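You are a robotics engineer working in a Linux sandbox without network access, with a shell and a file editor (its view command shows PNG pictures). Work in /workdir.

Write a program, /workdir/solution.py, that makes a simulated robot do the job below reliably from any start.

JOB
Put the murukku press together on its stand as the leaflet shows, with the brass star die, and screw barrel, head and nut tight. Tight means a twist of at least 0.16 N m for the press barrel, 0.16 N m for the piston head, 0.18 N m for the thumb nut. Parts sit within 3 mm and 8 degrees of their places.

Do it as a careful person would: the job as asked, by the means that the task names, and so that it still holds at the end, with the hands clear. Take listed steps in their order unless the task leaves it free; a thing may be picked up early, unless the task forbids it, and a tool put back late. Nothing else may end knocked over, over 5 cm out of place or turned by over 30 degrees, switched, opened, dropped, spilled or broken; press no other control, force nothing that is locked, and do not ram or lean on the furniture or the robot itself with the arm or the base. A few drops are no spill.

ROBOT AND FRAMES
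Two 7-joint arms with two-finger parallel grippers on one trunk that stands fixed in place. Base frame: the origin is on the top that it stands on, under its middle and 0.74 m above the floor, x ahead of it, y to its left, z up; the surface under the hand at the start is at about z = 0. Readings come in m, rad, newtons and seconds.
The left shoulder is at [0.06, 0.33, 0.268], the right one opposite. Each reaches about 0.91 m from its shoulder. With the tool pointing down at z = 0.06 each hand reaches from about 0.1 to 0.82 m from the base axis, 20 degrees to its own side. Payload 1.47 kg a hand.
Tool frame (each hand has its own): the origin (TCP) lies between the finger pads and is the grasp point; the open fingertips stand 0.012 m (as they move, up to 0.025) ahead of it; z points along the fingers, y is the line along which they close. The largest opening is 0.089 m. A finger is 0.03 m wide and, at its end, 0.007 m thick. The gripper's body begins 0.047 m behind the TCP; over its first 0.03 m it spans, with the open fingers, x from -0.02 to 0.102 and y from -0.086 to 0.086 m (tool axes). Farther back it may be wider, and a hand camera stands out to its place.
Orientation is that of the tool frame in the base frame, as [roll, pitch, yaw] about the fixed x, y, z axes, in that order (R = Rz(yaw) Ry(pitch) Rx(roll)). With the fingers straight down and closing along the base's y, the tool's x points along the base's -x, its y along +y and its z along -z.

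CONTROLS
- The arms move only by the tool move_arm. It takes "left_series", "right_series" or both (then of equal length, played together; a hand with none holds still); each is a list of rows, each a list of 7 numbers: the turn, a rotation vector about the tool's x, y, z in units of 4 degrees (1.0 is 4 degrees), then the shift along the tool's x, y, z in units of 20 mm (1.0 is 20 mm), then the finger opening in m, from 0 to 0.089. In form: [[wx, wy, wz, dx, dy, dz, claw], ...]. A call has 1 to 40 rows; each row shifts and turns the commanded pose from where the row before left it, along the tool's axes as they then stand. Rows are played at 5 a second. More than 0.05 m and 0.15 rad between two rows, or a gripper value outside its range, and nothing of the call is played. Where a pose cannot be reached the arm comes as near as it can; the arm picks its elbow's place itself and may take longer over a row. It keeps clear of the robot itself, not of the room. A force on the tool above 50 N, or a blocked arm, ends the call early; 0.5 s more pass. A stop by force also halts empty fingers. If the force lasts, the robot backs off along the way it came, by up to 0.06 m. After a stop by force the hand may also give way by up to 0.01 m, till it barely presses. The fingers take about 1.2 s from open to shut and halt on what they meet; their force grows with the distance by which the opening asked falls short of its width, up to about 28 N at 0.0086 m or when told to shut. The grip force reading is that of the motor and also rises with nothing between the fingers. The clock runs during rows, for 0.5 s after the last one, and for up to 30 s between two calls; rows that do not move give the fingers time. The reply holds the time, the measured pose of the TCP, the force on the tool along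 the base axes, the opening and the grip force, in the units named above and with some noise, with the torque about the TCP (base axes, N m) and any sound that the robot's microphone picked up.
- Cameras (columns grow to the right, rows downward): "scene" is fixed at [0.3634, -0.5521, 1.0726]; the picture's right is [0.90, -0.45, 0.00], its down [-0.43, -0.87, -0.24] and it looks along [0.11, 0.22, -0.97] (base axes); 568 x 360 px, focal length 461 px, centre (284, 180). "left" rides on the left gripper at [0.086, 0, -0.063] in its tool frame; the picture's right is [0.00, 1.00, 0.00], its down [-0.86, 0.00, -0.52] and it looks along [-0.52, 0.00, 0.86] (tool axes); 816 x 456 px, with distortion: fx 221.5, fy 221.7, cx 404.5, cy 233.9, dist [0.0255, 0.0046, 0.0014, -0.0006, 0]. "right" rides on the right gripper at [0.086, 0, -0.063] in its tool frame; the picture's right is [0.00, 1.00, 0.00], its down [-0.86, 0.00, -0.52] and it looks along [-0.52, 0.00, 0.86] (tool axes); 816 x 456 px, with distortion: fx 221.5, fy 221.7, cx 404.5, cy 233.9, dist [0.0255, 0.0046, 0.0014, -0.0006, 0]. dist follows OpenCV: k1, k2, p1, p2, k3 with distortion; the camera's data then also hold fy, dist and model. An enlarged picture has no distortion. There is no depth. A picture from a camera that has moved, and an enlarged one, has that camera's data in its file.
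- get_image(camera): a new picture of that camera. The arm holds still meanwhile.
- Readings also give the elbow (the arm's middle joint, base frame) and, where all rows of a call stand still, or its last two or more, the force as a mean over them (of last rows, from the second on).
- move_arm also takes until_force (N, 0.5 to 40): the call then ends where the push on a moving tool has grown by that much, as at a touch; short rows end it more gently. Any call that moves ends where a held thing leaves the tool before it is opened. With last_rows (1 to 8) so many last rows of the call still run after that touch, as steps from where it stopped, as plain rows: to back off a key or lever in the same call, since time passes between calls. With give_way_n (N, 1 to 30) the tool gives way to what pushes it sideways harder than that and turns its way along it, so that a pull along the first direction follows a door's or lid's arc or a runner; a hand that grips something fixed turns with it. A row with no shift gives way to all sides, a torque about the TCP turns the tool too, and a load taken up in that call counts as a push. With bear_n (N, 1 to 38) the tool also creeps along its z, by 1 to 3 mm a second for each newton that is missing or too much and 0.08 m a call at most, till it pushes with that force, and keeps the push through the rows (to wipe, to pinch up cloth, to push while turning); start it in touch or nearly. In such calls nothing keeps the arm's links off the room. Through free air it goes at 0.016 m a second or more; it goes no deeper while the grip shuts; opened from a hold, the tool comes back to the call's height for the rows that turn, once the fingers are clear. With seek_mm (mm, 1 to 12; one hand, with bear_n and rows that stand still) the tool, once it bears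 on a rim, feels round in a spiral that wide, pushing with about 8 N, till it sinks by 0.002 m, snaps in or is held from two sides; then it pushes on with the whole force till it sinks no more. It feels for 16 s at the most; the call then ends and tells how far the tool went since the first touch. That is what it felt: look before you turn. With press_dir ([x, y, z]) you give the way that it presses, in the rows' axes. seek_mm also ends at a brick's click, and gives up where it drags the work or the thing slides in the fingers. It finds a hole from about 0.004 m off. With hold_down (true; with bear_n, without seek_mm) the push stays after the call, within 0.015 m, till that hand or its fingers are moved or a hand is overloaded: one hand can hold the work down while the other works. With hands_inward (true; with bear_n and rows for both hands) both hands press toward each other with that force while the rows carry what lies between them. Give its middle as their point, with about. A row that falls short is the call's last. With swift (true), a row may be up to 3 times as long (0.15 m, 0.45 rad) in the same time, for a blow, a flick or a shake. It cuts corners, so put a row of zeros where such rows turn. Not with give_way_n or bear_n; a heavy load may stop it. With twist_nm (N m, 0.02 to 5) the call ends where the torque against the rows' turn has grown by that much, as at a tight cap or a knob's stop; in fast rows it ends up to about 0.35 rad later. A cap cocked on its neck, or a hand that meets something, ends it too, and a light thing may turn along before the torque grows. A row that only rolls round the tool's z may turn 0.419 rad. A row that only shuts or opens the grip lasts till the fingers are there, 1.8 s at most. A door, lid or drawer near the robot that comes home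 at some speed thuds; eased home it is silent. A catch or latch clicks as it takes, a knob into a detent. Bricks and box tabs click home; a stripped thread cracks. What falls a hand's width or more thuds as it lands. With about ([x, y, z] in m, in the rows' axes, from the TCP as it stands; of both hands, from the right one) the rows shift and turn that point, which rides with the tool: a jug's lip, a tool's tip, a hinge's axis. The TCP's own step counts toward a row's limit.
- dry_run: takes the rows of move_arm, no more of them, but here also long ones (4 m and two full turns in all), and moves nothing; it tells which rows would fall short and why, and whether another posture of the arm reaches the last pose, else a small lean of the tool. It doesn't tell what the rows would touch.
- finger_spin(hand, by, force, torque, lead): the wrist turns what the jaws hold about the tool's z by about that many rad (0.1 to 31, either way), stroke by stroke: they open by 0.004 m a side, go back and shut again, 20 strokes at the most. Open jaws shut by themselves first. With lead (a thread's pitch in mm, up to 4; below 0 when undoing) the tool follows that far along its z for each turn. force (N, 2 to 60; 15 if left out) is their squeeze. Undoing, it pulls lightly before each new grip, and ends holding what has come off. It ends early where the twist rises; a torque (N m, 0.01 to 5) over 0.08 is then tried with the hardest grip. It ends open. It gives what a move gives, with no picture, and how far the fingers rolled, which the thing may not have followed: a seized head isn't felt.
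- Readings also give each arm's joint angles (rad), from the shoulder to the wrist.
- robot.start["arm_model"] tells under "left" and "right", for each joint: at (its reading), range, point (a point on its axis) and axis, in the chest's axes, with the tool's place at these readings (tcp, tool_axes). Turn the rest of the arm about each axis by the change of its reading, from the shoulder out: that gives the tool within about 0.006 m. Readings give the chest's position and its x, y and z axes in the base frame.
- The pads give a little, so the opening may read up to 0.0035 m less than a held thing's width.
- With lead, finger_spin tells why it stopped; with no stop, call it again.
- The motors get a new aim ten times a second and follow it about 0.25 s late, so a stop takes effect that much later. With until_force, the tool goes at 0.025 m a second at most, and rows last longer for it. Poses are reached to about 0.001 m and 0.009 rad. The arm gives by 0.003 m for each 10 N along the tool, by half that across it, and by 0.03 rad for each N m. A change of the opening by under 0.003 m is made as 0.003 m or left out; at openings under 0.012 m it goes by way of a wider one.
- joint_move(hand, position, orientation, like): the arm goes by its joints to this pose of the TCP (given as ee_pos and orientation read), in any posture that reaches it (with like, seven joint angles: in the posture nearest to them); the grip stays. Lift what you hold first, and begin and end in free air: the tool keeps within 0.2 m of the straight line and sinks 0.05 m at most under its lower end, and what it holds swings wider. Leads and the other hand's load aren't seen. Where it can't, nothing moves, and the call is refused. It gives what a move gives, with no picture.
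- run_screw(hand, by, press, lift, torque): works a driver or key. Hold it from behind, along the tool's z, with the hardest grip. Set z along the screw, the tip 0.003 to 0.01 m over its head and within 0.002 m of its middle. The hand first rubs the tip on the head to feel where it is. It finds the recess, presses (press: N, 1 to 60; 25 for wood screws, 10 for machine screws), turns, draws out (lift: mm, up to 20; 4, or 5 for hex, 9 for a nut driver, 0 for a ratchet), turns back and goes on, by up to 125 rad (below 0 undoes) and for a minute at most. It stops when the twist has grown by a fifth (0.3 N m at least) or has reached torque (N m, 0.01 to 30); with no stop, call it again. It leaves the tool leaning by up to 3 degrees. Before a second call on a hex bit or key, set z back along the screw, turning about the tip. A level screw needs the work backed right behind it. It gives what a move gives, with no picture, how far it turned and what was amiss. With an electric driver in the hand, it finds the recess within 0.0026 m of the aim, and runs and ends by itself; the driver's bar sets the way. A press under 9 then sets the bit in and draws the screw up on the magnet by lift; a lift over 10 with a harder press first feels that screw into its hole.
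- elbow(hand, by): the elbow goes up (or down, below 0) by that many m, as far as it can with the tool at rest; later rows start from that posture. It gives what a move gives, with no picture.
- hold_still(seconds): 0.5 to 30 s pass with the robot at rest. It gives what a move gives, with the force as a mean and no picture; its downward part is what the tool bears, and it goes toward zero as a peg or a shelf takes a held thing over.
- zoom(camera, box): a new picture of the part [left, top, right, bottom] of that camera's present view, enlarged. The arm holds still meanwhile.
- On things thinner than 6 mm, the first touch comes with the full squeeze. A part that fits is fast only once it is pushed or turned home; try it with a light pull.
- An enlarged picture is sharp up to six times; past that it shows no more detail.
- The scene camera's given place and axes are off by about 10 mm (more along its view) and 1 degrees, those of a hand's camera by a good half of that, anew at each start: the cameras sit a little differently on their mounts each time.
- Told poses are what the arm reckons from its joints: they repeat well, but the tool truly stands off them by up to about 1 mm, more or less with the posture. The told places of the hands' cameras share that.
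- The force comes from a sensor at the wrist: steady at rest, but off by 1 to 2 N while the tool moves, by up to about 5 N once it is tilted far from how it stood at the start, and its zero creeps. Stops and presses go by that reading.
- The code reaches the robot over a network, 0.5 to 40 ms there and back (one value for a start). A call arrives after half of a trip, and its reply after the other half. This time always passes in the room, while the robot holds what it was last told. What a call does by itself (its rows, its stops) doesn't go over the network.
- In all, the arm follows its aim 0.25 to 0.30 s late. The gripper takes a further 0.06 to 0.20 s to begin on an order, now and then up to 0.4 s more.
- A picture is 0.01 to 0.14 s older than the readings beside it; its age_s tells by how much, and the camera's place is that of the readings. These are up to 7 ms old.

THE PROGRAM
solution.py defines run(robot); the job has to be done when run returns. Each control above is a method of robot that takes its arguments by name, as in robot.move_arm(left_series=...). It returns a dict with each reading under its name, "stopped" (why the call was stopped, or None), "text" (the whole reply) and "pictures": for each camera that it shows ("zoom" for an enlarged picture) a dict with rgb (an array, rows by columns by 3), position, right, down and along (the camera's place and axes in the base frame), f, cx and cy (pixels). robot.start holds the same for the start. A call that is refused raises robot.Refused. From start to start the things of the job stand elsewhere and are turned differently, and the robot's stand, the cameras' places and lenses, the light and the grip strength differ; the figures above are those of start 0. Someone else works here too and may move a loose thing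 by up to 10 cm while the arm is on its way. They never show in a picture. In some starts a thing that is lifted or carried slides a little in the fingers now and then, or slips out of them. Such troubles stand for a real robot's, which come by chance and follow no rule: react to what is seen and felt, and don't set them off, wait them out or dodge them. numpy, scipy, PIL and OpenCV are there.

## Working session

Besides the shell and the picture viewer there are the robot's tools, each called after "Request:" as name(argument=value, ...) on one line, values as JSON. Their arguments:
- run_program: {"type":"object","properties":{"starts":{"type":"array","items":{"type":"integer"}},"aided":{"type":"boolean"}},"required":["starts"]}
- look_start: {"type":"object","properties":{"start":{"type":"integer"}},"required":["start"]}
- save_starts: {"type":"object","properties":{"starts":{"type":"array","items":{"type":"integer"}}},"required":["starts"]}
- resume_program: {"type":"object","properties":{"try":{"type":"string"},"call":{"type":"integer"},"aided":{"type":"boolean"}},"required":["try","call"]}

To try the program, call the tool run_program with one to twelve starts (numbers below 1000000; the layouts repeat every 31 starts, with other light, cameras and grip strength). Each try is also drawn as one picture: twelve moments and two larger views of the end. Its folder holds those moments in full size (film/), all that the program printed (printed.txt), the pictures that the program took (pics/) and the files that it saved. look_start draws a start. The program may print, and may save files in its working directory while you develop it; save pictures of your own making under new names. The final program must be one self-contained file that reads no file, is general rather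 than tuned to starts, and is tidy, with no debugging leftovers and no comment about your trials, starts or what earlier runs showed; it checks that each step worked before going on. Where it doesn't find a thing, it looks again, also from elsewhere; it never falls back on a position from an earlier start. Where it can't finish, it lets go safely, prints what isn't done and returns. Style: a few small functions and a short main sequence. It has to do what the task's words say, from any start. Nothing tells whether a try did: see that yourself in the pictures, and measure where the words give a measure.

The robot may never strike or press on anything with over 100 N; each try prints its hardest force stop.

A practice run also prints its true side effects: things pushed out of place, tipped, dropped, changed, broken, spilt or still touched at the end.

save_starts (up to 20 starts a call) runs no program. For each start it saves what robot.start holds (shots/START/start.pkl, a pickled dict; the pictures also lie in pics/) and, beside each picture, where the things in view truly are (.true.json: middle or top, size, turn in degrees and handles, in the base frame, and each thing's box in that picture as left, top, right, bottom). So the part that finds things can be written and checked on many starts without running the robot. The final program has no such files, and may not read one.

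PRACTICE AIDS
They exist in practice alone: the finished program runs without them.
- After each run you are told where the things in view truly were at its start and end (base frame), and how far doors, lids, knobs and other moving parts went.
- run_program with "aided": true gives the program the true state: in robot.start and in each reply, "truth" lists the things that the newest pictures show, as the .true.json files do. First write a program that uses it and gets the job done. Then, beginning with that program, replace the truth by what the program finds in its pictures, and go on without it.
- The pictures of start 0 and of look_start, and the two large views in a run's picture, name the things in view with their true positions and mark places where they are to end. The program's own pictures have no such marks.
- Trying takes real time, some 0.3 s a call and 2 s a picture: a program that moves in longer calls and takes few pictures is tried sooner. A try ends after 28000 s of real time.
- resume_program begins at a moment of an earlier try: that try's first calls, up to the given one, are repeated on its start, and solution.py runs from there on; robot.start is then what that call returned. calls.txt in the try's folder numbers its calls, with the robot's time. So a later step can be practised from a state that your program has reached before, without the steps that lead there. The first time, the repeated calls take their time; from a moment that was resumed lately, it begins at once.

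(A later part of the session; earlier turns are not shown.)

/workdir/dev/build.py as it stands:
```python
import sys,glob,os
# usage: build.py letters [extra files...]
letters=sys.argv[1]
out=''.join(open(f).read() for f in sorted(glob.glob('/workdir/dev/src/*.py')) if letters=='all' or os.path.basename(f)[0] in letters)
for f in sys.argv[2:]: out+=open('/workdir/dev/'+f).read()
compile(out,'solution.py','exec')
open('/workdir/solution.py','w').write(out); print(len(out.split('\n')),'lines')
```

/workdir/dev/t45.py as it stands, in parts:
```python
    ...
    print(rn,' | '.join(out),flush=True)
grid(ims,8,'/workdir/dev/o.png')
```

View /workdir/runs/044_start111/film.png

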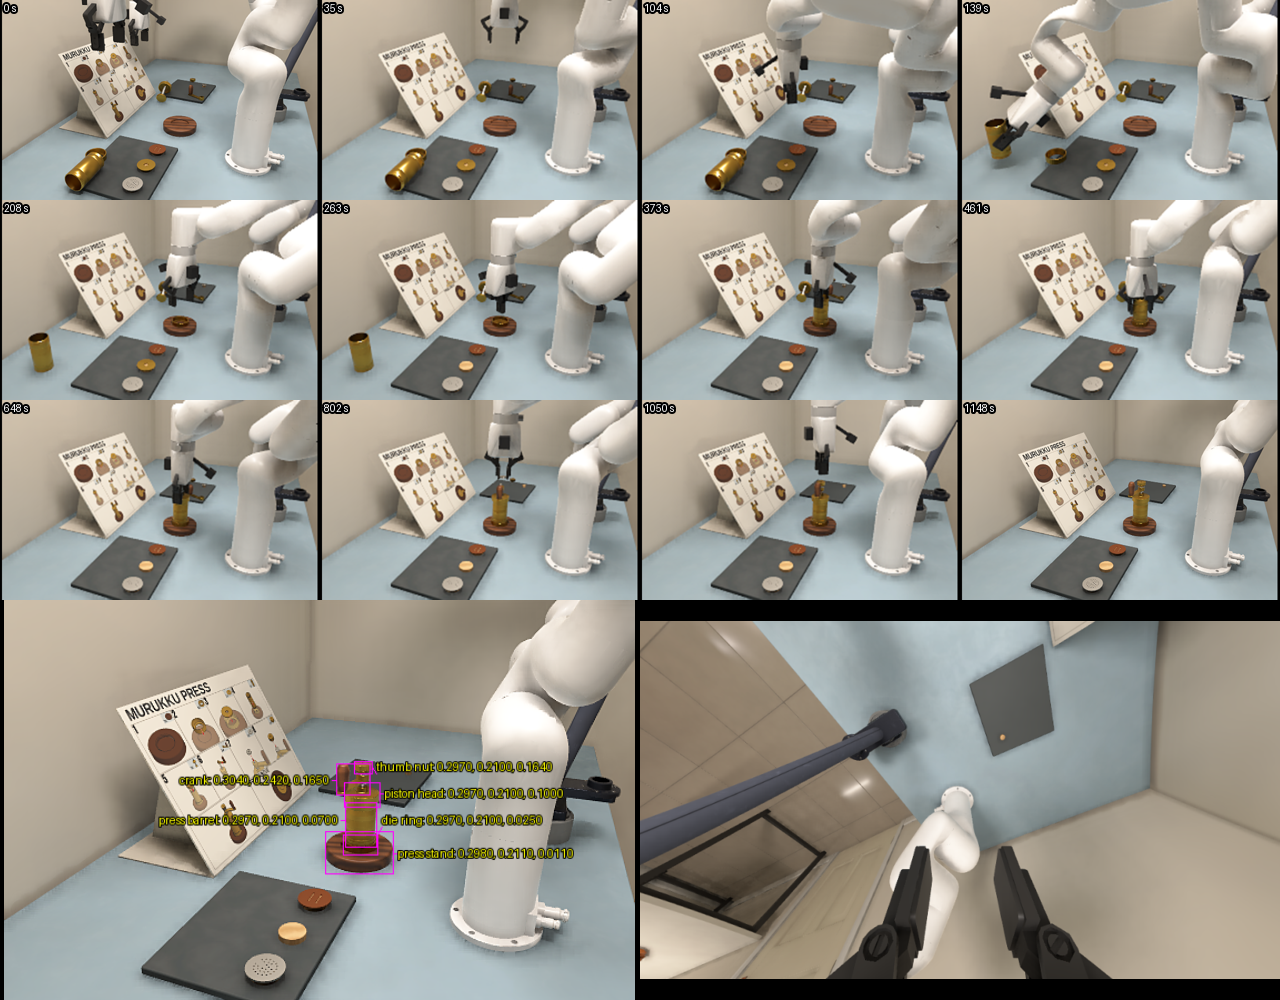

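```bash
cd /workdir; ls runs/044_start111 runs/044_start111/film; ls runs/044_start111/pics | wc -l; cat runs/044_start111/printed.txt; head -c 600 runs/044_start111/calls.txt; echo; grep -c . runs/044_start111/calls.txt
```

```text
runs/044_start111:
calls.txt
film
film.png
pics
printed.txt
solution.py

runs/044_start111/film:
00_0s.png
01_35s.png
02_104s.png
03_139s.png
04_208s.png
05_263s.png
06_373s.png
07_461s.png
08_648s.png
09_802s.png
10_1050s.png
11_1148s.png
146
Setback: the barrel does not run down its thread.
The press is put together and tight.
1 2.6 s move_arm
2 5.7 s move_arm
3 6.0 s dry_run
4 8.5 s move_arm
5 8.5 s zoom
6 8.7 s dry_run
7 15.0 s move_arm
8 15.1 s zoom
9 15.5 s dry_run
10 18.6 s move_arm
11 19.3 s move_arm
12 19.3 s zoom
13 19.5 s dry_run
14 25.3 s move_arm
15 25.3 s zoom
16 25.7 s dry_run
17 27.9 s move_arm
18 27.9 s zoom
19 28.1 s dry_run
20 35.0 s move_arm
21 35.1 s zoom
22 35.5 s dry_run
23 37.0 s move_arm
24 39.1 s move_arm
25 40.7 s move_arm
26 40.8 s dry_run
27 43.4 s move_arm
28 44.2 s move_arm
29 44.2 s zoom
30 44.4 s dry_run
31 50.7 s move_arm
32 50.7 s zoom
33 51.2 s dry_run
34 54.5 s move_arm
35 55.3 s m
583
```

```bash
cd /workdir; cat > dev/ends.py <<'E'
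import sys,glob,cv2,numpy as np
# last zooms (gauge of the whole press before the nut is tightened) of each try of a batch
tiles=[]
for d in sorted(glob.glob('/workdir/runs/%s_start*'%sys.argv[1])):
    p=sorted(glob.glob(d+'/pics/*zoom*.png'))
    row=[]
    for f in p[-2:]:
        im=cv2.imread(f); h,w=im.shape[:2]; im=im[:, (w-h)//2:(w+h)//2]; row.append(cv2.resize(im,(240,240),interpolation=cv2.INTER_AREA))
    t=np.hstack(row); cv2.putText(t,d.split('start')[-1],(4,20),0,0.7,(0,0,255),2); tiles.append(t)
while len(tiles)%3: tiles.append(0*tiles[0])
cv2.imwrite('/workdir/dev/o.png',np.vstack([np.hstack(tiles[i:i+3]) for i in range(0,len(tiles),3)]))
E
ls runs/044_start111/pics | tail -8; python dev/ends.py 044; python - <<'E'
import glob,cv2,numpy as np
p=sorted(glob.glob('/workdir/runs/044_start111/pics/*zoom*.png'))
ims=[cv2.resize(cv2.imread(f),(490,274),interpolation=cv2.INTER_AREA) for f in p[-6:]]
cv2.imwrite('/workdir/dev/a.png',np.vstack([np.hstack(ims[:3]),np.hstack(ims[3:])]))
E
```

```text
502_zoom.json
502_zoom.png
503_zoom.json
503_zoom.png
588_zoom.json
588_zoom.png
592_zoom.json
592_zoom.png
```

View /workdir/dev/a.png

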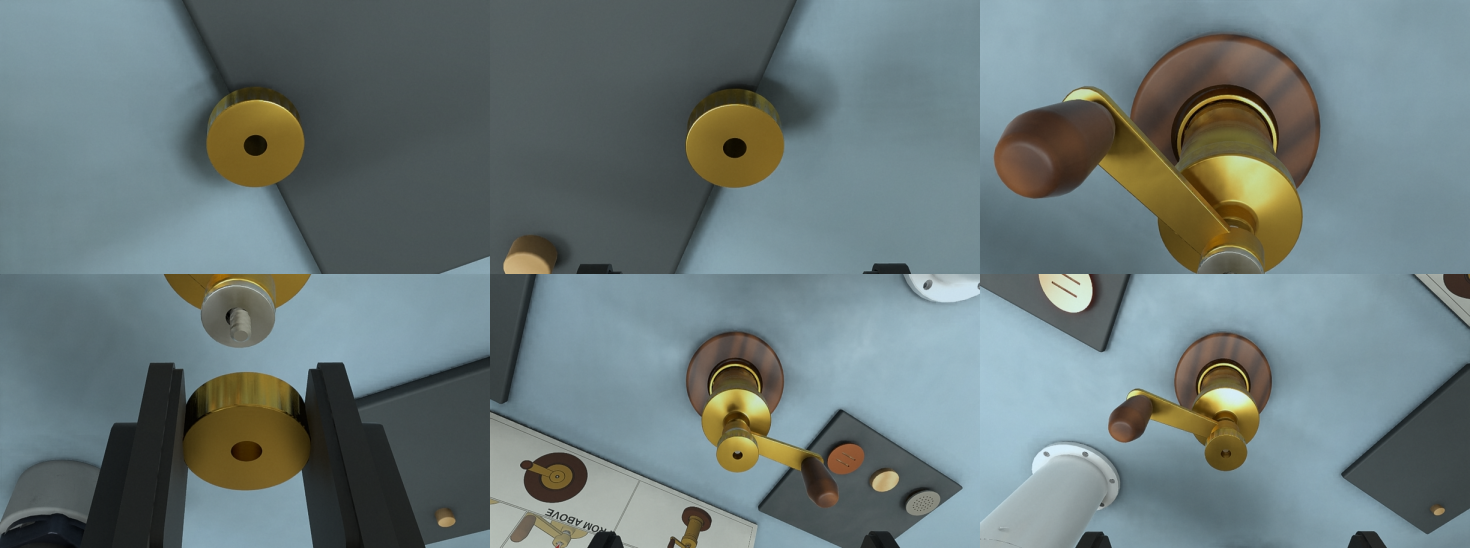

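```bash
cd /workdir; cat > dev/fin.py <<'E'
import sys,glob,cv2,numpy as np
tiles=[]
for d in sorted(glob.glob('/workdir/runs/%s_start*'%sys.argv[1])):
    f=sorted(glob.glob(d+'/film/*.png'))[-1]
    t=cv2.resize(cv2.imread(f),(400,250),interpolation=cv2.INTER_AREA); cv2.putText(t,d.split('start')[-1],(4,20),0,0.7,(0,0,255),2); tiles.append(t)
while len(tiles)%4: tiles.append(0*tiles[0])
cv2.imwrite('/workdir/dev/o.png',np.vstack([np.hstack(tiles[i:i+4]) for i in range(0,len(tiles),4)]))
E
python dev/fin.py 044; awk '{print}' runs/044_start111/calls.txt | awk '$4=="zoom"{printf "%s:%s ",$1,$2}'; echo; ls runs/044_start111/pics/*.png | xargs -n1 basename | cut -d_ -f1 | tr '\n' ' '
```

```text
5:8.5 8:15.1 12:19.3 15:25.3 18:27.9 21:35.1 29:44.2 32:50.7 36:55.3 39:61.9 42:66.8 45:73.6 48:107.2 51:113.1 55:124.6 62:138.9 69:154.3 73:162.5 77:167.8 80:174.2 83:180.1 90:191.1 91:191.2 101:214.2 106:222.7 109:231.1 116:242.6 117:242.7 129:271.4 133:281.4 136:289.4 143:301.6 144:301.7 198:421.0 201:427.0 242:488.2 245:493.5 248:499.2 255:512.1 262:527.1 265:534.8 268:537.7 271:544.8 274:551.1 281:562.4 282:562.5 348:709.7 351:717.2 354:720.2 357:725.5 360:729.3 367:742.0 368:742.0 387:778.4 390:784.3 393:788.3 400:799.5 417:828.1 421:836.0 424:840.5 428:848.3 432:851.6 436:859.2 439:862.9 443:869.3 447:877.0 457:890.6 458:890.6 539:1066.8 543:1074.5 
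000 000 000 006 010 014 018 021 025 034 038 042 046 049 054 058 062 067 076 084 089 093 097 100 108 109 121 127 130 138 139 153 158 161 169 170 230 233 277 280 283 290 298 301 304 307 311 318 319 389 392 396 399 402 409 410 430 433 436 443 461 465 468 473 477 481 484 488 492 502 503 588 592 
```

View /workdir/dev/o.png

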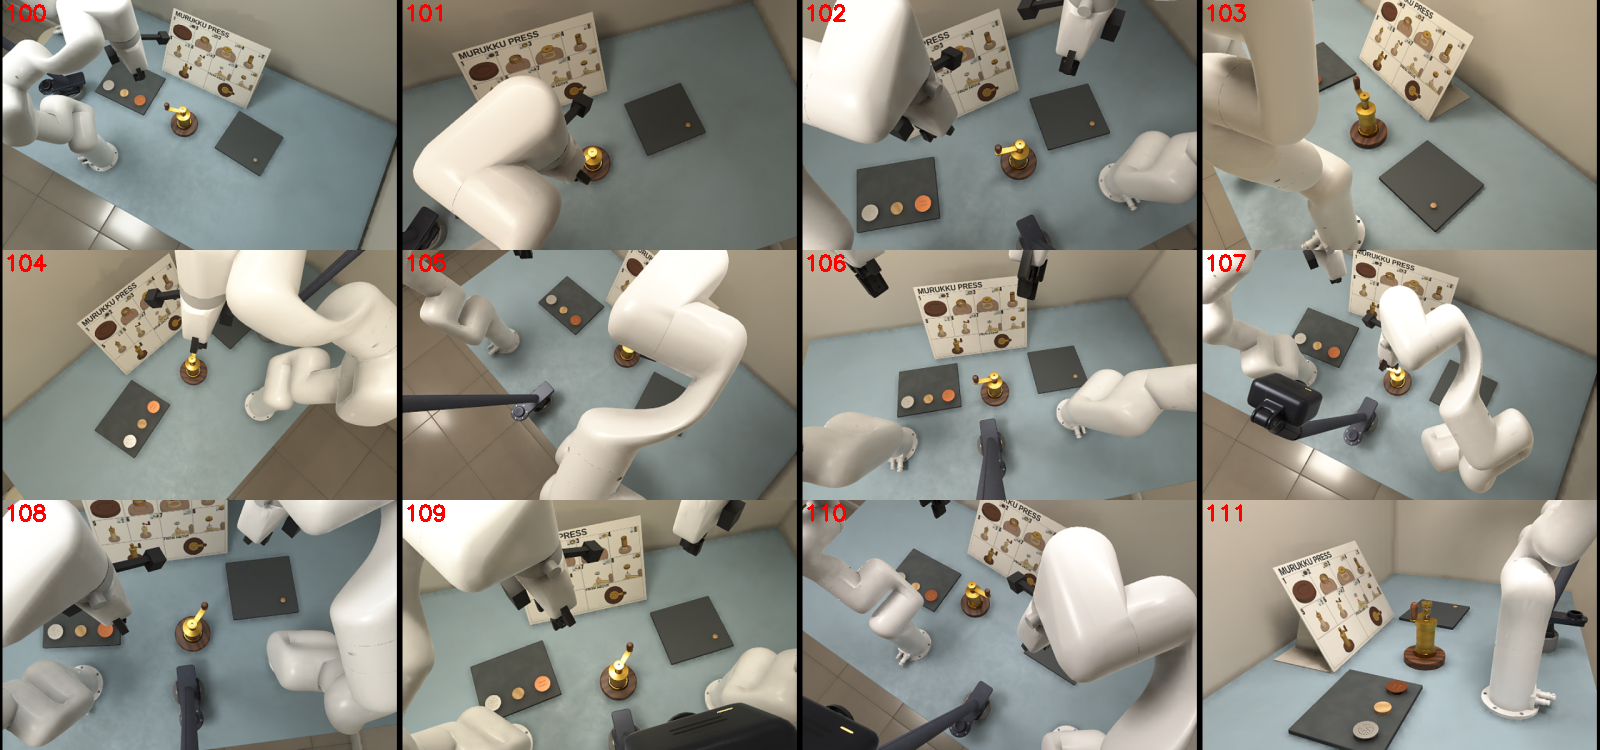

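```bash
cd /workdir; cat > dev/dies.py <<'E'
import sys,glob,cv2,numpy as np,os
# pairs of consecutive zooms = (check of the press, look in hand); show the 3rd pair's first and the last pair's second
tiles=[]
for d in sorted(glob.glob('/workdir/runs/%s_start*'%sys.argv[1])):
    p=sorted(glob.glob(d+'/pics/*zoom*.png'),key=lambda f:int(os.path.basename(f).split('_')[0])); n=[int(os.path.basename(f).split('_')[0]) for f in p]
    pairs=[i for i in range(len(p)-1) if n[i+1]==n[i]+1]
    row=[]
    for f in (p[pairs[min(2+max(0,len(pairs)-7)*0,len(pairs)-1)]],p[pairs[-1]+1]):
        im=cv2.imread(f); h,w=im.shape[:2]; im=im[:, (w-h)//2:(w+h)//2]; row.append(cv2.resize(im,(190,190),interpolation=cv2.INTER_AREA))
    t=np.hstack(row); cv2.putText(t,d.split('start')[-1]+' n%d'%len(pairs),(4,20),0,0.6,(0,0,255),2); tiles.append(t)
while len(tiles)%4: tiles.append(0*tiles[0])
cv2.imwrite('/workdir/dev/o.png',np.vstack([np.hstack(tiles[i:i+4]) for i in range(0,len(tiles),4)]))
E
python dev/dies.py 044
```

```text
(no output)
```

View /workdir/dev/o.png

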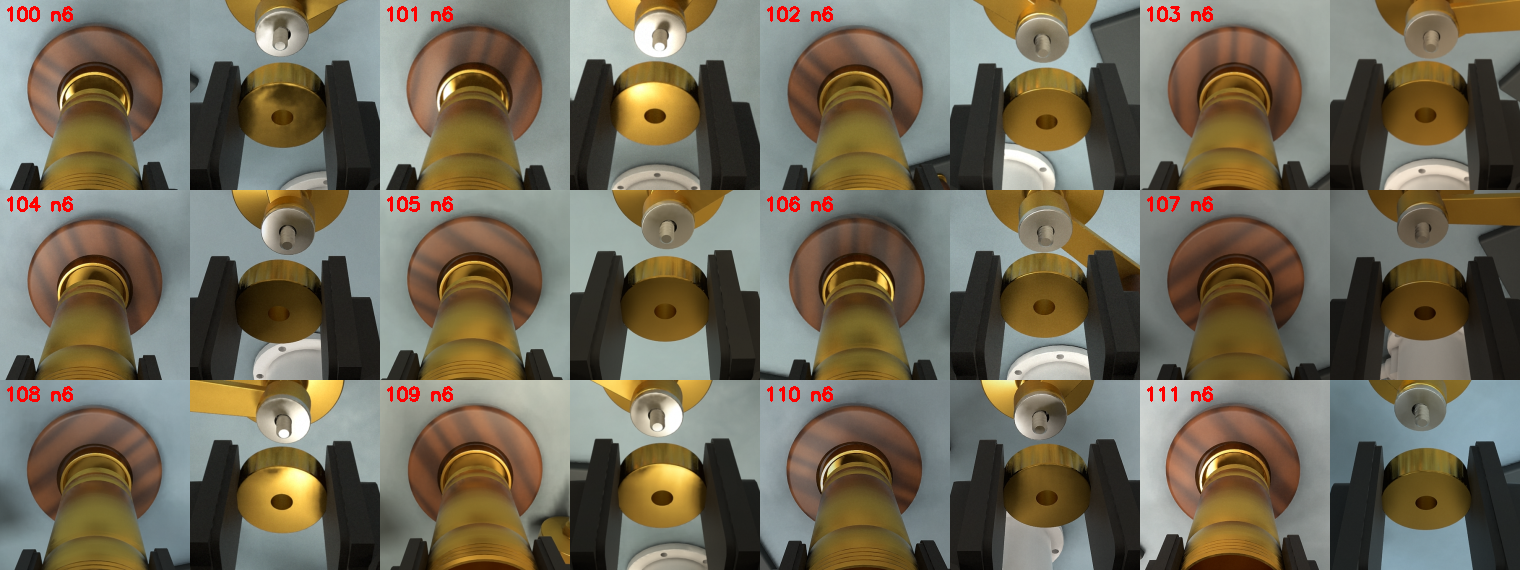

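Request:
run_program(starts=[112,113,114,115,116,117,118,119,120,121,122,123])

```text
start 112: the program ran to its end; ended at 1232 s after 611 calls; force stops 0; side effects: none; picture: runs/045_start112/film.png
truly, at the start (base frame, m): press stand middle [0.484, -0.339, 0.011], turned -157.0 degrees; die ring middle [0.357, -0.128, 0.02], turned -10.0 degrees; star die middle [0.219, -0.142, 0.022], turned -29.0 degrees; crank middle [0.565, -0.473, 0.035], turned -1.0 degrees; washer middle [0.704, -0.543, 0.023], turned -44.0 degrees; press barrel middle [0.251, -0.019, 0.037], turned -67.0 degrees; piston head middle [0.836, -0.492, 0.03], turned -50.0 degrees; thumb nut middle [0.714, -0.464, 0.019], turned -63.0 degrees; ribbon die middle [0.289, -0.181, 0.022], turned -29.0 degrees; die board middle [0.243, -0.098, 0.011], turned -29.0 degrees; murukku press leaflet middle [0.667, -0.104, 0.133], turned -46.0 degrees; sev die middle [0.149, -0.103, 0.022], turned -29.0 degrees; crank board middle [0.699, -0.462, 0.011], turned -44.0 degrees
truly, at the end (base frame, m): press stand middle [0.483, -0.339, 0.011], turned -164.0 degrees; die ring middle [0.482, -0.339, 0.025], turned 90.0 degrees; star die middle [0.482, -0.339, 0.021], turned 50.0 degrees; crank middle [0.473, -0.308, 0.165], turned 106.0 degrees; washer middle [0.482, -0.34, 0.155], turned 13.0 degrees; press barrel middle [0.482, -0.339, 0.07], turned 109.0 degrees; piston head middle [0.482, -0.339, 0.1], turned 108.0 degrees; thumb nut middle [0.482, -0.339, 0.164], turned 46.0 degrees
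Setback: the barrel has been moved.
Setback: the left arm was stopped: stopped in row 5 (left hand): the arm was blocked (forearm on something outside); the commanded pose is now the measured one.
The press is put together and tight.

start 113: the program ran to its end; ended at 1166 s after 601 calls; force stops 0; side effects: none; picture: runs/045_start113/film.png
truly, at the start (base frame, m): press stand middle [0.314, 0.121, 0.011], turned 150.0 degrees; die ring middle [0.515, 0.338, 0.02], turned 141.0 degrees; star die middle [0.519, 0.425, 0.022], turned -163.0 degrees; crank middle [0.13, -0.084, 0.035], turned -144.0 degrees; washer middle [0.081, -0.066, 0.023], turned -135.0 degrees; press barrel middle [0.629, 0.342, 0.037], turned -21.0 degrees; piston head middle [0.264, -0.068, 0.04], turned -153.0 degrees; thumb nut middle [0.127, -0.183, 0.019], turned -105.0 degrees; ribbon die middle [0.443, 0.401, 0.022], turned -163.0 degrees; murukku press leaflet middle [0.534, -0.01, 0.133], turned -135.0 degrees; die board middle [0.534, 0.378, 0.011], turned -163.0 degrees; sev die middle [0.596, 0.449, 0.022], turned -163.0 degrees
truly, at the end (base frame, m): press stand middle [0.315, 0.121, 0.011], turned 144.0 degrees; die ring middle [0.315, 0.121, 0.025], turned -134.0 degrees; star die middle [0.314, 0.122, 0.021], turned -82.0 degrees; crank middle [0.285, 0.112, 0.165], turned -163.0 degrees; press barrel middle [0.315, 0.121, 0.07], turned 146.0 degrees; piston head middle [0.315, 0.121, 0.1], turned 19.0 degrees; thumb nut middle [0.315, 0.121, 0.164], turned -28.0 degrees
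The press is put together and tight.

start 114: the program ran to its end; ended at 1078 s after 546 calls; force stops 0; side effects: none; picture: runs/045_start114/film.png
truly, at the start (base frame, m): press stand middle [0.41, -0.227, 0.011], turned -98.0 degrees; die ring middle [0.313, -0.047, 0.02], turned -43.0 degrees; star die middle [0.173, -0.011, 0.022], turned -45.0 degrees; crank middle [0.727, -0.477, 0.035], turned 62.0 degrees; washer middle [0.63, -0.49, 0.023], turned -51.0 degrees; press barrel middle [0.273, 0.099, 0.037], turned -109.0 degrees; piston head middle [0.534, -0.374, 0.04], turned -24.0 degrees; thumb nut middle [0.692, -0.379, 0.019], turned 21.0 degrees; murukku press leaflet middle [0.584, -0.029, 0.133], turned -46.0 degrees; ribbon die middle [0.23, -0.067, 0.022], turned -45.0 degrees; die board middle [0.209, 0.025, 0.011], turned -45.0 degrees; crank board middle [0.635, -0.408, 0.011], turned -51.0 degrees
truly, at the end (base frame, m): press stand middle [0.412, -0.228, 0.011], turned -101.0 degrees; die ring middle [0.411, -0.228, 0.025], turned 75.0 degrees; crank middle [0.395, -0.201, 0.165], turned 121.0 degrees; washer middle [0.411, -0.229, 0.155], turned -134.0 degrees; press barrel middle [0.411, -0.228, 0.07], turned 149.0 degrees; piston head middle [0.411, -0.228, 0.1], turned -147.0 degrees; thumb nut middle [0.411, -0.228, 0.164], turned -179.0 degrees
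The press is put together and tight.

start 115: the program ran to its end; ended at 1206 s after 618 calls; force stops 0; side effects: none; picture: runs/045_start115/film.png
truly, at the start (base frame, m): press stand middle [0.191, -0.025, 0.011], turned 115.0 degrees; die ring middle [0.355, 0.268, 0.02], turned -36.0 degrees; star die middle [0.206, 0.276, 0.022], turned -89.0 degrees; crank middle [0.235, -0.482, 0.023], turned 158.0 degrees; washer middle [0.21, -0.39, 0.023], turned -90.0 degrees; press barrel middle [0.29, 0.379, 0.037], turned -119.0 degrees; piston head middle [0.327, -0.22, 0.03], turned 17.0 degrees; thumb nut middle [0.186, -0.321, 0.019], turned 168.0 degrees; murukku press leaflet middle [0.494, -0.061, 0.133], turned -91.0 degrees; ribbon die middle [0.208, 0.196, 0.022], turned -89.0 degrees; die board middle [0.256, 0.277, 0.011], turned -89.0 degrees
truly, at the end (base frame, m): press stand middle [0.191, -0.027, 0.011], turned 110.0 degrees; die ring middle [0.192, -0.026, 0.025], turned -58.0 degrees; star die middle [0.192, -0.026, 0.021], turned -12.0 degrees; crank middle [0.215, -0.048, 0.165], turned -43.0 degrees; washer middle [0.192, -0.025, 0.155], turned 21.0 degrees; press barrel middle [0.192, -0.026, 0.07], turned -52.0 degrees; piston head middle [0.192, -0.026, 0.1], turned -40.0 degrees; thumb nut middle [0.192, -0.026, 0.164], turned 146.0 degrees
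The press is put together and tight.

start 116: the program ran to its end; ended at 1232 s after 650 calls; force stops 0; side effects: none; picture: runs/045_start116/film.png
truly, at the start (base frame, m): press stand middle [0.175, -0.019, 0.011], turned -116.0 degrees; die ring middle [0.314, 0.272, 0.02], turned -59.0 degrees; star die middle [0.232, 0.311, 0.022], turned -92.0 degrees; crank middle [0.25, -0.219, 0.035], turned 19.0 degrees; washer middle [0.241, -0.341, 0.023], turned -88.0 degrees; press barrel middle [0.348, 0.426, 0.037], turned -125.0 degrees; piston head middle [0.325, -0.303, 0.04], turned 71.0 degrees; thumb nut middle [0.315, -0.398, 0.012], turned 23.0 degrees; murukku press leaflet middle [0.536, -0.04, 0.133], turned -86.0 degrees; crank board middle [0.294, -0.279, 0.011], turned -88.0 degrees; ribbon die middle [0.23, 0.231, 0.022], turned -92.0 degrees; die board middle [0.282, 0.309, 0.011], turned -92.0 degrees
truly, at the end (base frame, m): press stand middle [0.178, -0.018, 0.011], turned -121.0 degrees; die ring middle [0.18, -0.018, 0.025], turned 143.0 degrees; star die middle [0.18, -0.018, 0.021], turned 83.0 degrees; crank middle [0.205, -0.039, 0.165], turned -39.0 degrees; washer middle [0.18, -0.017, 0.155], turned -155.0 degrees; press barrel middle [0.18, -0.018, 0.07], turned 117.0 degrees; piston head middle [0.18, -0.018, 0.1], turned -37.0 degrees; thumb nut middle [0.18, -0.018, 0.164], turned -139.0 degrees
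The press is put together and tight.

start 117: the program ran to its end; ended at 1257 s after 628 calls; force stops 0; side effects: none; picture: runs/045_start117/film.png
truly, at the start (base frame, m): press stand middle [0.401, 0.203, 0.011], turned 13.0 degrees; die ring middle [0.45, 0.405, 0.018], turned -159.0 degrees; star die middle [0.365, 0.536, 0.022], turned -88.0 degrees; crank middle [0.337, -0.202, 0.031], turned -100.0 degrees; washer middle [0.322, -0.13, 0.023], turned -96.0 degrees; press barrel middle [0.512, 0.59, 0.037], turned 159.0 degrees; piston head middle [0.405, -0.203, 0.03], turned -87.0 degrees; thumb nut middle [0.376, -0.123, 0.019], turned -117.0 degrees; ribbon die middle [0.367, 0.456, 0.022], turned -88.0 degrees; die board middle [0.415, 0.537, 0.011], turned -88.0 degrees; crank board middle [0.383, -0.076, 0.011], turned -96.0 degrees; murukku press leaflet middle [0.634, 0.274, 0.133], turned -91.0 degrees; sev die middle [0.363, 0.616, 0.022], turned -88.0 degrees
truly, at the end (base frame, m): press stand middle [0.404, 0.204, 0.011], turned 9.0 degrees; die ring middle [0.404, 0.204, 0.025], turned 21.0 degrees; star die middle [0.404, 0.204, 0.021], turned 64.0 degrees; crank middle [0.429, 0.184, 0.165], turned -40.0 degrees; press barrel middle [0.404, 0.204, 0.07], turned -36.0 degrees; piston head middle [0.404, 0.204, 0.1], turned 53.0 degrees; thumb nut middle [0.404, 0.204, 0.164], turned 94.0 degrees
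The press is put together and tight.

start 118: the program ran to its end; ended at 1267 s after 631 calls; force stops 0; side effects: none; picture: runs/045_start118/film.png
truly, at the start (base frame, m): press stand middle [0.19, -0.044, 0.011], turned -1.0 degrees; die ring middle [0.314, 0.228, 0.02], turned 110.0 degrees; star die middle [0.248, 0.351, 0.022], turned -95.0 degrees; crank middle [0.238, -0.173, 0.039], turned 72.0 degrees; press barrel middle [0.357, 0.42, 0.037], turned -140.0 degrees; piston head middle [0.383, -0.278, 0.038], turned -36.0 degrees; thumb nut middle [0.318, -0.377, 0.019], turned 149.0 degrees; murukku press leaflet middle [0.529, 0.019, 0.133], turned -91.0 degrees; crank board middle [0.293, -0.283, 0.011], turned -92.0 degrees; ribbon die middle [0.24, 0.271, 0.022], turned -95.0 degrees; die board middle [0.298, 0.346, 0.011], turned -95.0 degrees
truly, at the end (base frame, m): press stand middle [0.191, -0.044, 0.011], turned -6.0 degrees; die ring middle [0.19, -0.044, 0.025], turned -133.0 degrees; crank middle [0.188, -0.012, 0.165], turned 94.0 degrees; washer middle [0.189, -0.044, 0.155], turned -163.0 degrees; press barrel middle [0.19, -0.044, 0.07], turned 6.0 degrees; piston head middle [0.19, -0.044, 0.1], turned 96.0 degrees; thumb nut middle [0.19, -0.044, 0.164], turned -41.0 degrees
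The press is put together and tight.

start 119: the program ran to its end; ended at 1216 s after 599 calls; force stops 0; side effects: none; picture: runs/045_start119/film.png
truly, at the start (base frame, m): press stand middle [0.41, -0.198, 0.011], turned -134.0 degrees; die ring middle [0.372, -0.072, 0.02], turned 65.0 degrees; star die middle [0.222, -0.051, 0.022], turned -55.0 degrees; crank middle [0.755, -0.47, 0.035], turned -20.0 degrees; washer middle [0.665, -0.507, 0.023], turned -53.0 degrees; press barrel middle [0.34, 0.017, 0.037], turned -157.0 degrees; piston head middle [0.668, -0.389, 0.04], turned 102.0 degrees; thumb nut middle [0.616, -0.322, 0.013], turned -151.0 degrees; murukku press leaflet middle [0.653, -0.065, 0.133], turned -44.0 degrees; ribbon die middle [0.267, -0.116, 0.022], turned -55.0 degrees; die board middle [0.263, -0.022, 0.011], turned -55.0 degrees; crank board middle [0.674, -0.426, 0.011], turned -53.0 degrees; sev die middle [0.176, 0.015, 0.022], turned -55.0 degrees
truly, at the end (base frame, m): press stand middle [0.411, -0.195, 0.011], turned -139.0 degrees; die ring middle [0.41, -0.196, 0.025], turned 163.0 degrees; crank middle [0.394, -0.168, 0.165], turned 121.0 degrees; washer middle [0.41, -0.197, 0.155], turned 45.0 degrees; press barrel middle [0.41, -0.196, 0.07], turned -125.0 degrees; piston head middle [0.41, -0.196, 0.1], turned -59.0 degrees; thumb nut middle [0.41, -0.196, 0.164], turned -58.0 degrees
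The press is put together and tight.

start 120: the program ran to its end; ended at 1261 s after 648 calls; force stops 0; side effects: none; picture: runs/045_start120/film.png
truly, at the start (base frame, m): press stand middle [0.448, -0.182, 0.011], turned -6.0 degrees; die ring middle [0.319, 0.043, 0.02], turned 123.0 degrees; star die middle [0.231, -0.033, 0.022], turned -52.0 degrees; crank middle [0.591, -0.401, 0.035], turned 128.0 degrees; washer middle [0.7, -0.497, 0.023], turned -51.0 degrees; press barrel middle [0.243, 0.105, 0.037], turned -95.0 degrees; piston head middle [0.736, -0.342, 0.04], turned -78.0 degrees; thumb nut middle [0.769, -0.469, 0.019], turned 29.0 degrees; murukku press leaflet middle [0.579, 0.031, 0.133], turned -45.0 degrees; ribbon die middle [0.281, -0.096, 0.022], turned -52.0 degrees; die board middle [0.27, -0.002, 0.011], turned -52.0 degrees; sev die middle [0.181, 0.03, 0.022], turned -52.0 degrees
truly, at the end (base frame, m): press stand middle [0.449, -0.18, 0.011], turned -12.0 degrees; die ring middle [0.448, -0.181, 0.025], turned -103.0 degrees; star die middle [0.449, -0.181, 0.021], turned 68.0 degrees; crank middle [0.433, -0.153, 0.165], turned 119.0 degrees; washer middle [0.448, -0.181, 0.155], turned -133.0 degrees; press barrel middle [0.448, -0.181, 0.07], turned 6.0 degrees; piston head middle [0.448, -0.181, 0.1], turned 121.0 degrees; thumb nut middle [0.448, -0.181, 0.164], turned 157.0 degrees
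Setback: the left arm was stopped: stopped in row 4 (left hand): the held thing left the tool; the commanded pose is now the measured one.
Setback: the right arm was stopped: stopped in row 4 (right hand): the held thing left the tool; the commanded pose is now the measured one.
The press is put together and tight.

start 121: the program ran to its end; ended at 1324 s after 657 calls; force stops 0; side effects: none; picture: runs/045_start121/film.png
truly, at the start (base frame, m): press stand middle [0.416, -0.15, 0.011], turned -102.0 degrees; die ring middle [0.297, 0.003, 0.02], turned -178.0 degrees; star die middle [0.152, 0.039, 0.022], turned -53.0 degrees; crank middle [0.741, -0.429, 0.023], turned -155.0 degrees; washer middle [0.636, -0.41, 0.023], turned -45.0 degrees; press barrel middle [0.265, 0.115, 0.037], turned -125.0 degrees; piston head middle [0.591, -0.251, 0.04], turned 43.0 degrees; thumb nut middle [0.645, -0.331, 0.019], turned -148.0 degrees; murukku press leaflet middle [0.57, 0.046, 0.133], turned -44.0 degrees; ribbon die middle [0.2, -0.025, 0.022], turned -53.0 degrees; die board middle [0.192, 0.069, 0.011], turned -53.0 degrees; sev die middle [0.104, 0.102, 0.022], turned -53.0 degrees; crank board middle [0.633, -0.329, 0.011], turned -45.0 degrees
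truly, at the end (base frame, m): press stand middle [0.419, -0.148, 0.011], turned -107.0 degrees; die ring middle [0.419, -0.148, 0.025], turned -71.0 degrees; crank middle [0.402, -0.12, 0.165], turned 121.0 degrees; washer middle [0.418, -0.149, 0.155], turned 79.0 degrees; press barrel middle [0.419, -0.148, 0.07], turned 136.0 degrees; piston head middle [0.419, -0.148, 0.1], turned -147.0 degrees; thumb nut middle [0.419, -0.148, 0.164], turned -27.0 degrees
Setback: the right arm was stopped: stopped in row 4 (right hand): the held thing left the tool; the commanded pose is now the measured one.
Setback: the barrel does not run down its thread.
Setback: the right arm was stopped: stopped in row 8 (right hand): the held thing left the tool; the commanded pose is now the measured one.
The press is put together and tight.

start 122: the program ran to its end; ended at 1326 s after 659 calls; force stops 0; side effects: none; picture: runs/045_start122/film.png
truly, at the start (base frame, m): press stand middle [0.477, -0.246, 0.011], turned 73.0 degrees; die ring middle [0.402, -0.016, 0.018], turned -40.0 degrees; star die middle [0.23, 0.0, 0.022], turned -46.0 degrees; crank middle [0.656, -0.312, 0.035], turned 54.0 degrees; washer middle [0.711, -0.483, 0.023], turned -34.0 degrees; press barrel middle [0.297, 0.135, 0.037], turned -123.0 degrees; piston head middle [0.708, -0.376, 0.04], turned -135.0 degrees; thumb nut middle [0.822, -0.398, 0.019], turned 170.0 degrees; murukku press leaflet middle [0.676, -0.051, 0.133], turned -47.0 degrees; ribbon die middle [0.285, -0.057, 0.022], turned -46.0 degrees; die board middle [0.266, 0.035, 0.011], turned -46.0 degrees; sev die middle [0.174, 0.058, 0.022], turned -46.0 degrees
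truly, at the end (base frame, m): press stand middle [0.479, -0.245, 0.011], turned 68.0 degrees; die ring middle [0.478, -0.244, 0.025], turned 85.0 degrees; crank middle [0.469, -0.213, 0.165], turned 106.0 degrees; washer middle [0.478, -0.245, 0.155], turned 26.0 degrees; press barrel middle [0.478, -0.244, 0.07], turned 99.0 degrees; piston head middle [0.478, -0.244, 0.1], turned 108.0 degrees; thumb nut middle [0.478, -0.244, 0.164], turned -61.0 degrees
Setback: the right arm fell short.
Setback: the fingers have missed the ring.
The press is put together and tight.

start 123: the program ran to its end; ended at 1122 s after 548 calls; force stops 0; side effects: none; picture: runs/045_start123/film.png
truly, at the start (base frame, m): press stand middle [0.464, -0.219, 0.011], turned 155.0 degrees; die ring middle [0.357, 0.085, 0.02], turned -100.0 degrees; star die middle [0.24, -0.001, 0.022], turned -46.0 degrees; crank middle [0.597, -0.377, 0.035], turned -56.0 degrees; washer middle [0.655, -0.462, 0.023], turned -56.0 degrees; press barrel middle [0.293, 0.148, 0.037], turned -40.0 degrees; piston head middle [0.668, -0.334, 0.04], turned -15.0 degrees; thumb nut middle [0.767, -0.417, 0.019], turned -28.0 degrees; murukku press leaflet middle [0.647, -0.032, 0.133], turned -45.0 degrees; ribbon die middle [0.296, -0.059, 0.022], turned -46.0 degrees; die board middle [0.277, 0.033, 0.011], turned -46.0 degrees; crank board middle [0.667, -0.381, 0.011], turned -56.0 degrees; sev die middle [0.185, 0.057, 0.022], turned -46.0 degrees
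truly, at the end (base frame, m): press stand middle [0.468, -0.219, 0.011], turned 151.0 degrees; die ring middle [0.468, -0.22, 0.025], turned 19.0 degrees; crank middle [0.453, -0.192, 0.165], turned 117.0 degrees; washer middle [0.467, -0.221, 0.155], turned -143.0 degrees; press barrel middle [0.468, -0.22, 0.07], turned -87.0 degrees; piston head middle [0.468, -0.22, 0.1], turned -150.0 degrees; thumb nut middle [0.468, -0.22, 0.164], turned 107.0 degrees
Setback: the right arm was stopped: stopped in row 1 (right hand): the held thing left the tool; the commanded pose is now the measured one.
The press is put together and tight.
```

View /workdir/runs/045_start112/film.png

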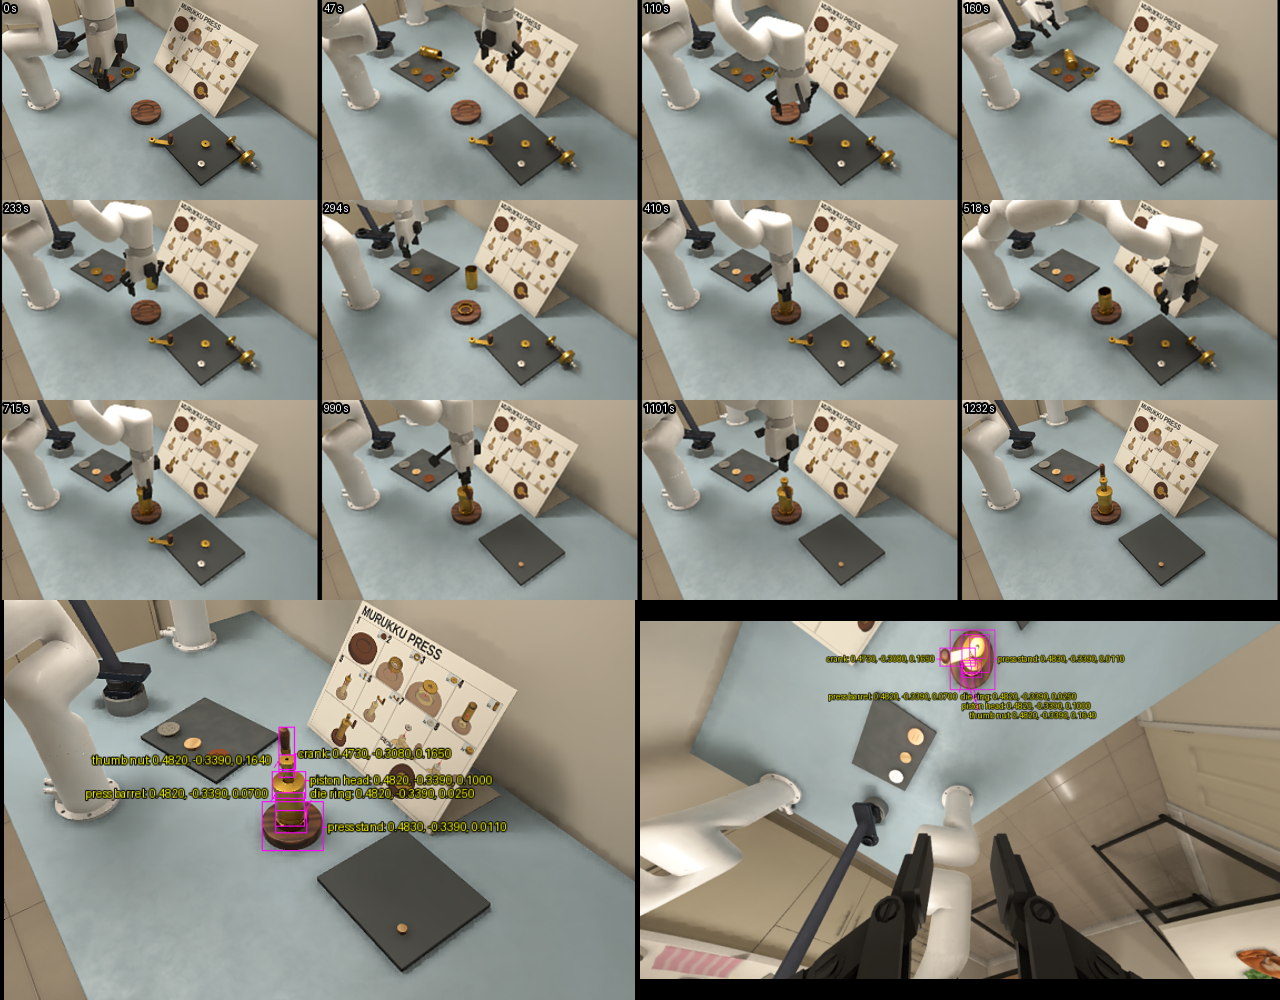

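```bash
cd /workdir; cp solution.py dev/final_044.py; grep -v -e 'move_arm$' -e 'dry_run$' -e 'zoom$' runs/045_start112/calls.txt | cut -c1-200 | head -20; cat dev/lg.sh; python dev/build.py all spy.py x5.py
```

```text
11 16.4 s elbow
14 19.3 s elbow
103 184.0 s elbow
#!/bin/bash
# usage: lg.sh run [from-pattern] [to-pattern] [width] ; full call lines
sed -n "/${2:-.}/,/${3:-^END}/p" /workdir/runs/$1/log.txt | sed 's/ q=\[[^]]*\]//; s/; the commanded pose.*//; s/move_a /mv /; s/  */ /g; s/{.n.: /{/; s/stopped in row \([0-9]*\) ([a-z]* hand):/row\1/; s/ tilt=0.[0-9]//; s/\[ /[/g' | tr -d "'" | grep -v -e ' zoom ' -e ' get_image ' | cut -c1-${4:-220}
2247 lines
```

Request:
run_program(starts=[112,111,121,122,143,174], aided=true)

```text
start 112: the program ran to its end; ended at 1303 s after 648 calls; force stops 0; side effects: none; picture: runs/046_start112/film.png
truly, at the start (base frame, m): press stand middle [0.484, -0.339, 0.011], turned -157.0 degrees; die ring middle [0.357, -0.128, 0.02], turned -10.0 degrees; star die middle [0.219, -0.142, 0.022], turned -29.0 degrees; crank middle [0.565, -0.473, 0.035], turned -1.0 degrees; washer middle [0.704, -0.543, 0.023], turned -44.0 degrees; press barrel middle [0.251, -0.019, 0.037], turned -67.0 degrees; piston head middle [0.836, -0.492, 0.03], turned -50.0 degrees; thumb nut middle [0.714, -0.464, 0.019], turned -63.0 degrees; ribbon die middle [0.289, -0.181, 0.022], turned -29.0 degrees; die board middle [0.243, -0.098, 0.011], turned -29.0 degrees; murukku press leaflet middle [0.667, -0.104, 0.133], turned -46.0 degrees; sev die middle [0.149, -0.103, 0.022], turned -29.0 degrees; crank board middle [0.699, -0.462, 0.011], turned -44.0 degrees
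truly, at the end (base frame, m): press stand middle [0.484, -0.337, 0.011], turned -162.0 degrees; die ring middle [0.483, -0.337, 0.025], turned 88.0 degrees; star die middle [0.483, -0.336, 0.021], turned 58.0 degrees; crank middle [0.475, -0.306, 0.165], turned 105.0 degrees; washer middle [0.483, -0.338, 0.155], turned 56.0 degrees; press barrel middle [0.483, -0.337, 0.07], turned 20.0 degrees; piston head middle [0.483, -0.337, 0.1], turned 106.0 degrees; thumb nut middle [0.483, -0.337, 0.164], turned 43.0 degrees
The press is put together and tight.

start 111: the program ran to its end; ended at 1138 s after 591 calls; force stops 0; side effects: none; picture: runs/046_start111/film.png
truly, at the start (base frame, m): press stand middle [0.296, 0.214, 0.011], turned -162.0 degrees; die ring middle [0.459, 0.483, 0.02], turned -139.0 degrees; star die middle [0.31, 0.473, 0.022], turned -91.0 degrees; crank middle [0.305, -0.053, 0.035], turned -29.0 degrees; press barrel middle [0.435, 0.567, 0.037], turned -159.0 degrees; piston head middle [0.44, -0.029, 0.038], turned 97.0 degrees; thumb nut middle [0.368, -0.242, 0.019], turned 13.0 degrees; murukku press leaflet middle [0.587, 0.158, 0.133], turned -91.0 degrees; crank board middle [0.358, -0.134, 0.011], turned -95.0 degrees; ribbon die middle [0.31, 0.393, 0.022], turned -91.0 degrees; die board middle [0.36, 0.473, 0.011], turned -91.0 degrees; sev die middle [0.311, 0.553, 0.022], turned -91.0 degrees
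truly, at the end (base frame, m): press stand middle [0.297, 0.211, 0.011], turned -165.0 degrees; die ring middle [0.297, 0.209, 0.025], turned 124.0 degrees; star die middle [0.297, 0.208, 0.021], turned 162.0 degrees; crank middle [0.303, 0.241, 0.165], turned 79.0 degrees; washer middle [0.296, 0.209, 0.155], turned -175.0 degrees; press barrel middle [0.297, 0.209, 0.07], turned 102.0 degrees; piston head middle [0.297, 0.209, 0.1], turned 81.0 degrees; thumb nut middle [0.297, 0.209, 0.164], turned -33.0 degrees
The press is put together and tight.

start 121: the program ran to its end; ended at 1255 s after 631 calls; force stops 0; side effects: none; picture: runs/046_start121/film.png
truly, at the start (base frame, m): press stand middle [0.416, -0.15, 0.011], turned -102.0 degrees; die ring middle [0.297, 0.003, 0.02], turned -178.0 degrees; star die middle [0.152, 0.039, 0.022], turned -53.0 degrees; crank middle [0.741, -0.429, 0.023], turned -155.0 degrees; washer middle [0.636, -0.41, 0.023], turned -45.0 degrees; press barrel middle [0.265, 0.115, 0.037], turned -125.0 degrees; piston head middle [0.591, -0.251, 0.04], turned 43.0 degrees; thumb nut middle [0.645, -0.331, 0.019], turned -148.0 degrees; murukku press leaflet middle [0.57, 0.046, 0.133], turned -44.0 degrees; ribbon die middle [0.2, -0.025, 0.022], turned -53.0 degrees; die board middle [0.192, 0.069, 0.011], turned -53.0 degrees; sev die middle [0.104, 0.102, 0.022], turned -53.0 degrees; crank board middle [0.633, -0.329, 0.011], turned -45.0 degrees
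truly, at the end (base frame, m): press stand middle [0.42, -0.147, 0.011], turned -107.0 degrees; die ring middle [0.419, -0.147, 0.025], turned -33.0 degrees; crank middle [0.388, -0.14, 0.165], turned 166.0 degrees; washer middle [0.42, -0.148, 0.155], turned 91.0 degrees; press barrel middle [0.419, -0.147, 0.07], turned -21.0 degrees; piston head middle [0.419, -0.147, 0.1], turned -102.0 degrees; thumb nut middle [0.419, -0.147, 0.164], turned 12.0 degrees
The press is put together and tight.

start 122: the program ran to its end; ended at 1201 s after 597 calls; force stops 0; side effects: none; picture: runs/046_start122/film.png
truly, at the start (base frame, m): press stand middle [0.477, -0.246, 0.011], turned 73.0 degrees; die ring middle [0.402, -0.016, 0.018], turned -40.0 degrees; star die middle [0.23, 0.0, 0.022], turned -46.0 degrees; crank middle [0.656, -0.312, 0.035], turned 54.0 degrees; washer middle [0.711, -0.483, 0.023], turned -34.0 degrees; press barrel middle [0.297, 0.135, 0.037], turned -123.0 degrees; piston head middle [0.708, -0.376, 0.04], turned -135.0 degrees; thumb nut middle [0.822, -0.398, 0.019], turned 170.0 degrees; murukku press leaflet middle [0.676, -0.051, 0.133], turned -47.0 degrees; ribbon die middle [0.285, -0.057, 0.022], turned -46.0 degrees; die board middle [0.266, 0.035, 0.011], turned -46.0 degrees; sev die middle [0.174, 0.058, 0.022], turned -46.0 degrees
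truly, at the end (base frame, m): press stand middle [0.479, -0.246, 0.011], turned 69.0 degrees; die ring middle [0.478, -0.246, 0.025], turned 59.0 degrees; crank middle [0.461, -0.218, 0.165], turned 121.0 degrees; washer middle [0.477, -0.246, 0.155], turned 76.0 degrees; press barrel middle [0.478, -0.246, 0.07], turned 74.0 degrees; piston head middle [0.478, -0.246, 0.1], turned 123.0 degrees; thumb nut middle [0.477, -0.246, 0.164], turned -74.0 degrees
The press is put together and tight.

start 143: the program ran to its end; ended at 1277 s after 633 calls; force stops 0; side effects: none; picture: runs/046_start143/film.png
truly, at the start (base frame, m): press stand middle [0.484, -0.339, 0.011], turned -157.0 degrees; die ring middle [0.357, -0.128, 0.02], turned -10.0 degrees; star die middle [0.219, -0.142, 0.022], turned -29.0 degrees; crank middle [0.565, -0.473, 0.035], turned -1.0 degrees; washer middle [0.704, -0.543, 0.023], turned -44.0 degrees; press barrel middle [0.251, -0.019, 0.037], turned -67.0 degrees; piston head middle [0.836, -0.492, 0.03], turned -50.0 degrees; thumb nut middle [0.713, -0.464, 0.019], turned -63.0 degrees; murukku press leaflet middle [0.667, -0.104, 0.133], turned -46.0 degrees; ribbon die middle [0.289, -0.181, 0.022], turned -29.0 degrees; die board middle [0.243, -0.099, 0.011], turned -29.0 degrees; sev die middle [0.149, -0.103, 0.022], turned -29.0 degrees
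truly, at the end (base frame, m): press stand middle [0.488, -0.341, 0.011], turned -163.0 degrees; die ring middle [0.486, -0.341, 0.025], turned 87.0 degrees; crank middle [0.476, -0.311, 0.165], turned 108.0 degrees; washer middle [0.486, -0.342, 0.155], turned 38.0 degrees; press barrel middle [0.486, -0.341, 0.07], turned 30.0 degrees; piston head middle [0.486, -0.341, 0.1], turned 108.0 degrees; thumb nut middle [0.486, -0.341, 0.164], turned 35.0 degrees
The press is put together and tight.

start 174: the program ran to its end; ended at 1221 s after 615 calls; force stops 0; side effects: none; picture: runs/046_start174/film.png
truly, at the start (base frame, m): press stand middle [0.484, -0.339, 0.011], turned -157.0 degrees; die ring middle [0.357, -0.128, 0.02], turned -10.0 degrees; star die middle [0.219, -0.142, 0.022], turned -29.0 degrees; crank middle [0.565, -0.473, 0.035], turned -1.0 degrees; washer middle [0.704, -0.543, 0.023], turned -44.0 degrees; press barrel middle [0.251, -0.019, 0.037], turned -67.0 degrees; piston head middle [0.836, -0.492, 0.03], turned -50.0 degrees; thumb nut middle [0.713, -0.464, 0.019], turned -63.0 degrees; murukku press leaflet middle [0.667, -0.104, 0.133], turned -46.0 degrees; ribbon die middle [0.289, -0.181, 0.022], turned -29.0 degrees; die board middle [0.243, -0.099, 0.011], turned -29.0 degrees
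truly, at the end (base frame, m): press stand middle [0.487, -0.34, 0.011], turned -162.0 degrees; die ring middle [0.486, -0.34, 0.025], turned 78.0 degrees; crank middle [0.478, -0.31, 0.165], turned 105.0 degrees; washer middle [0.486, -0.341, 0.155], turned 14.0 degrees; press barrel middle [0.486, -0.34, 0.07], turned 35.0 degrees; piston head middle [0.486, -0.34, 0.1], turned 108.0 degrees; thumb nut middle [0.486, -0.34, 0.164], turned 41.0 degrees
The press is put together and tight.
```

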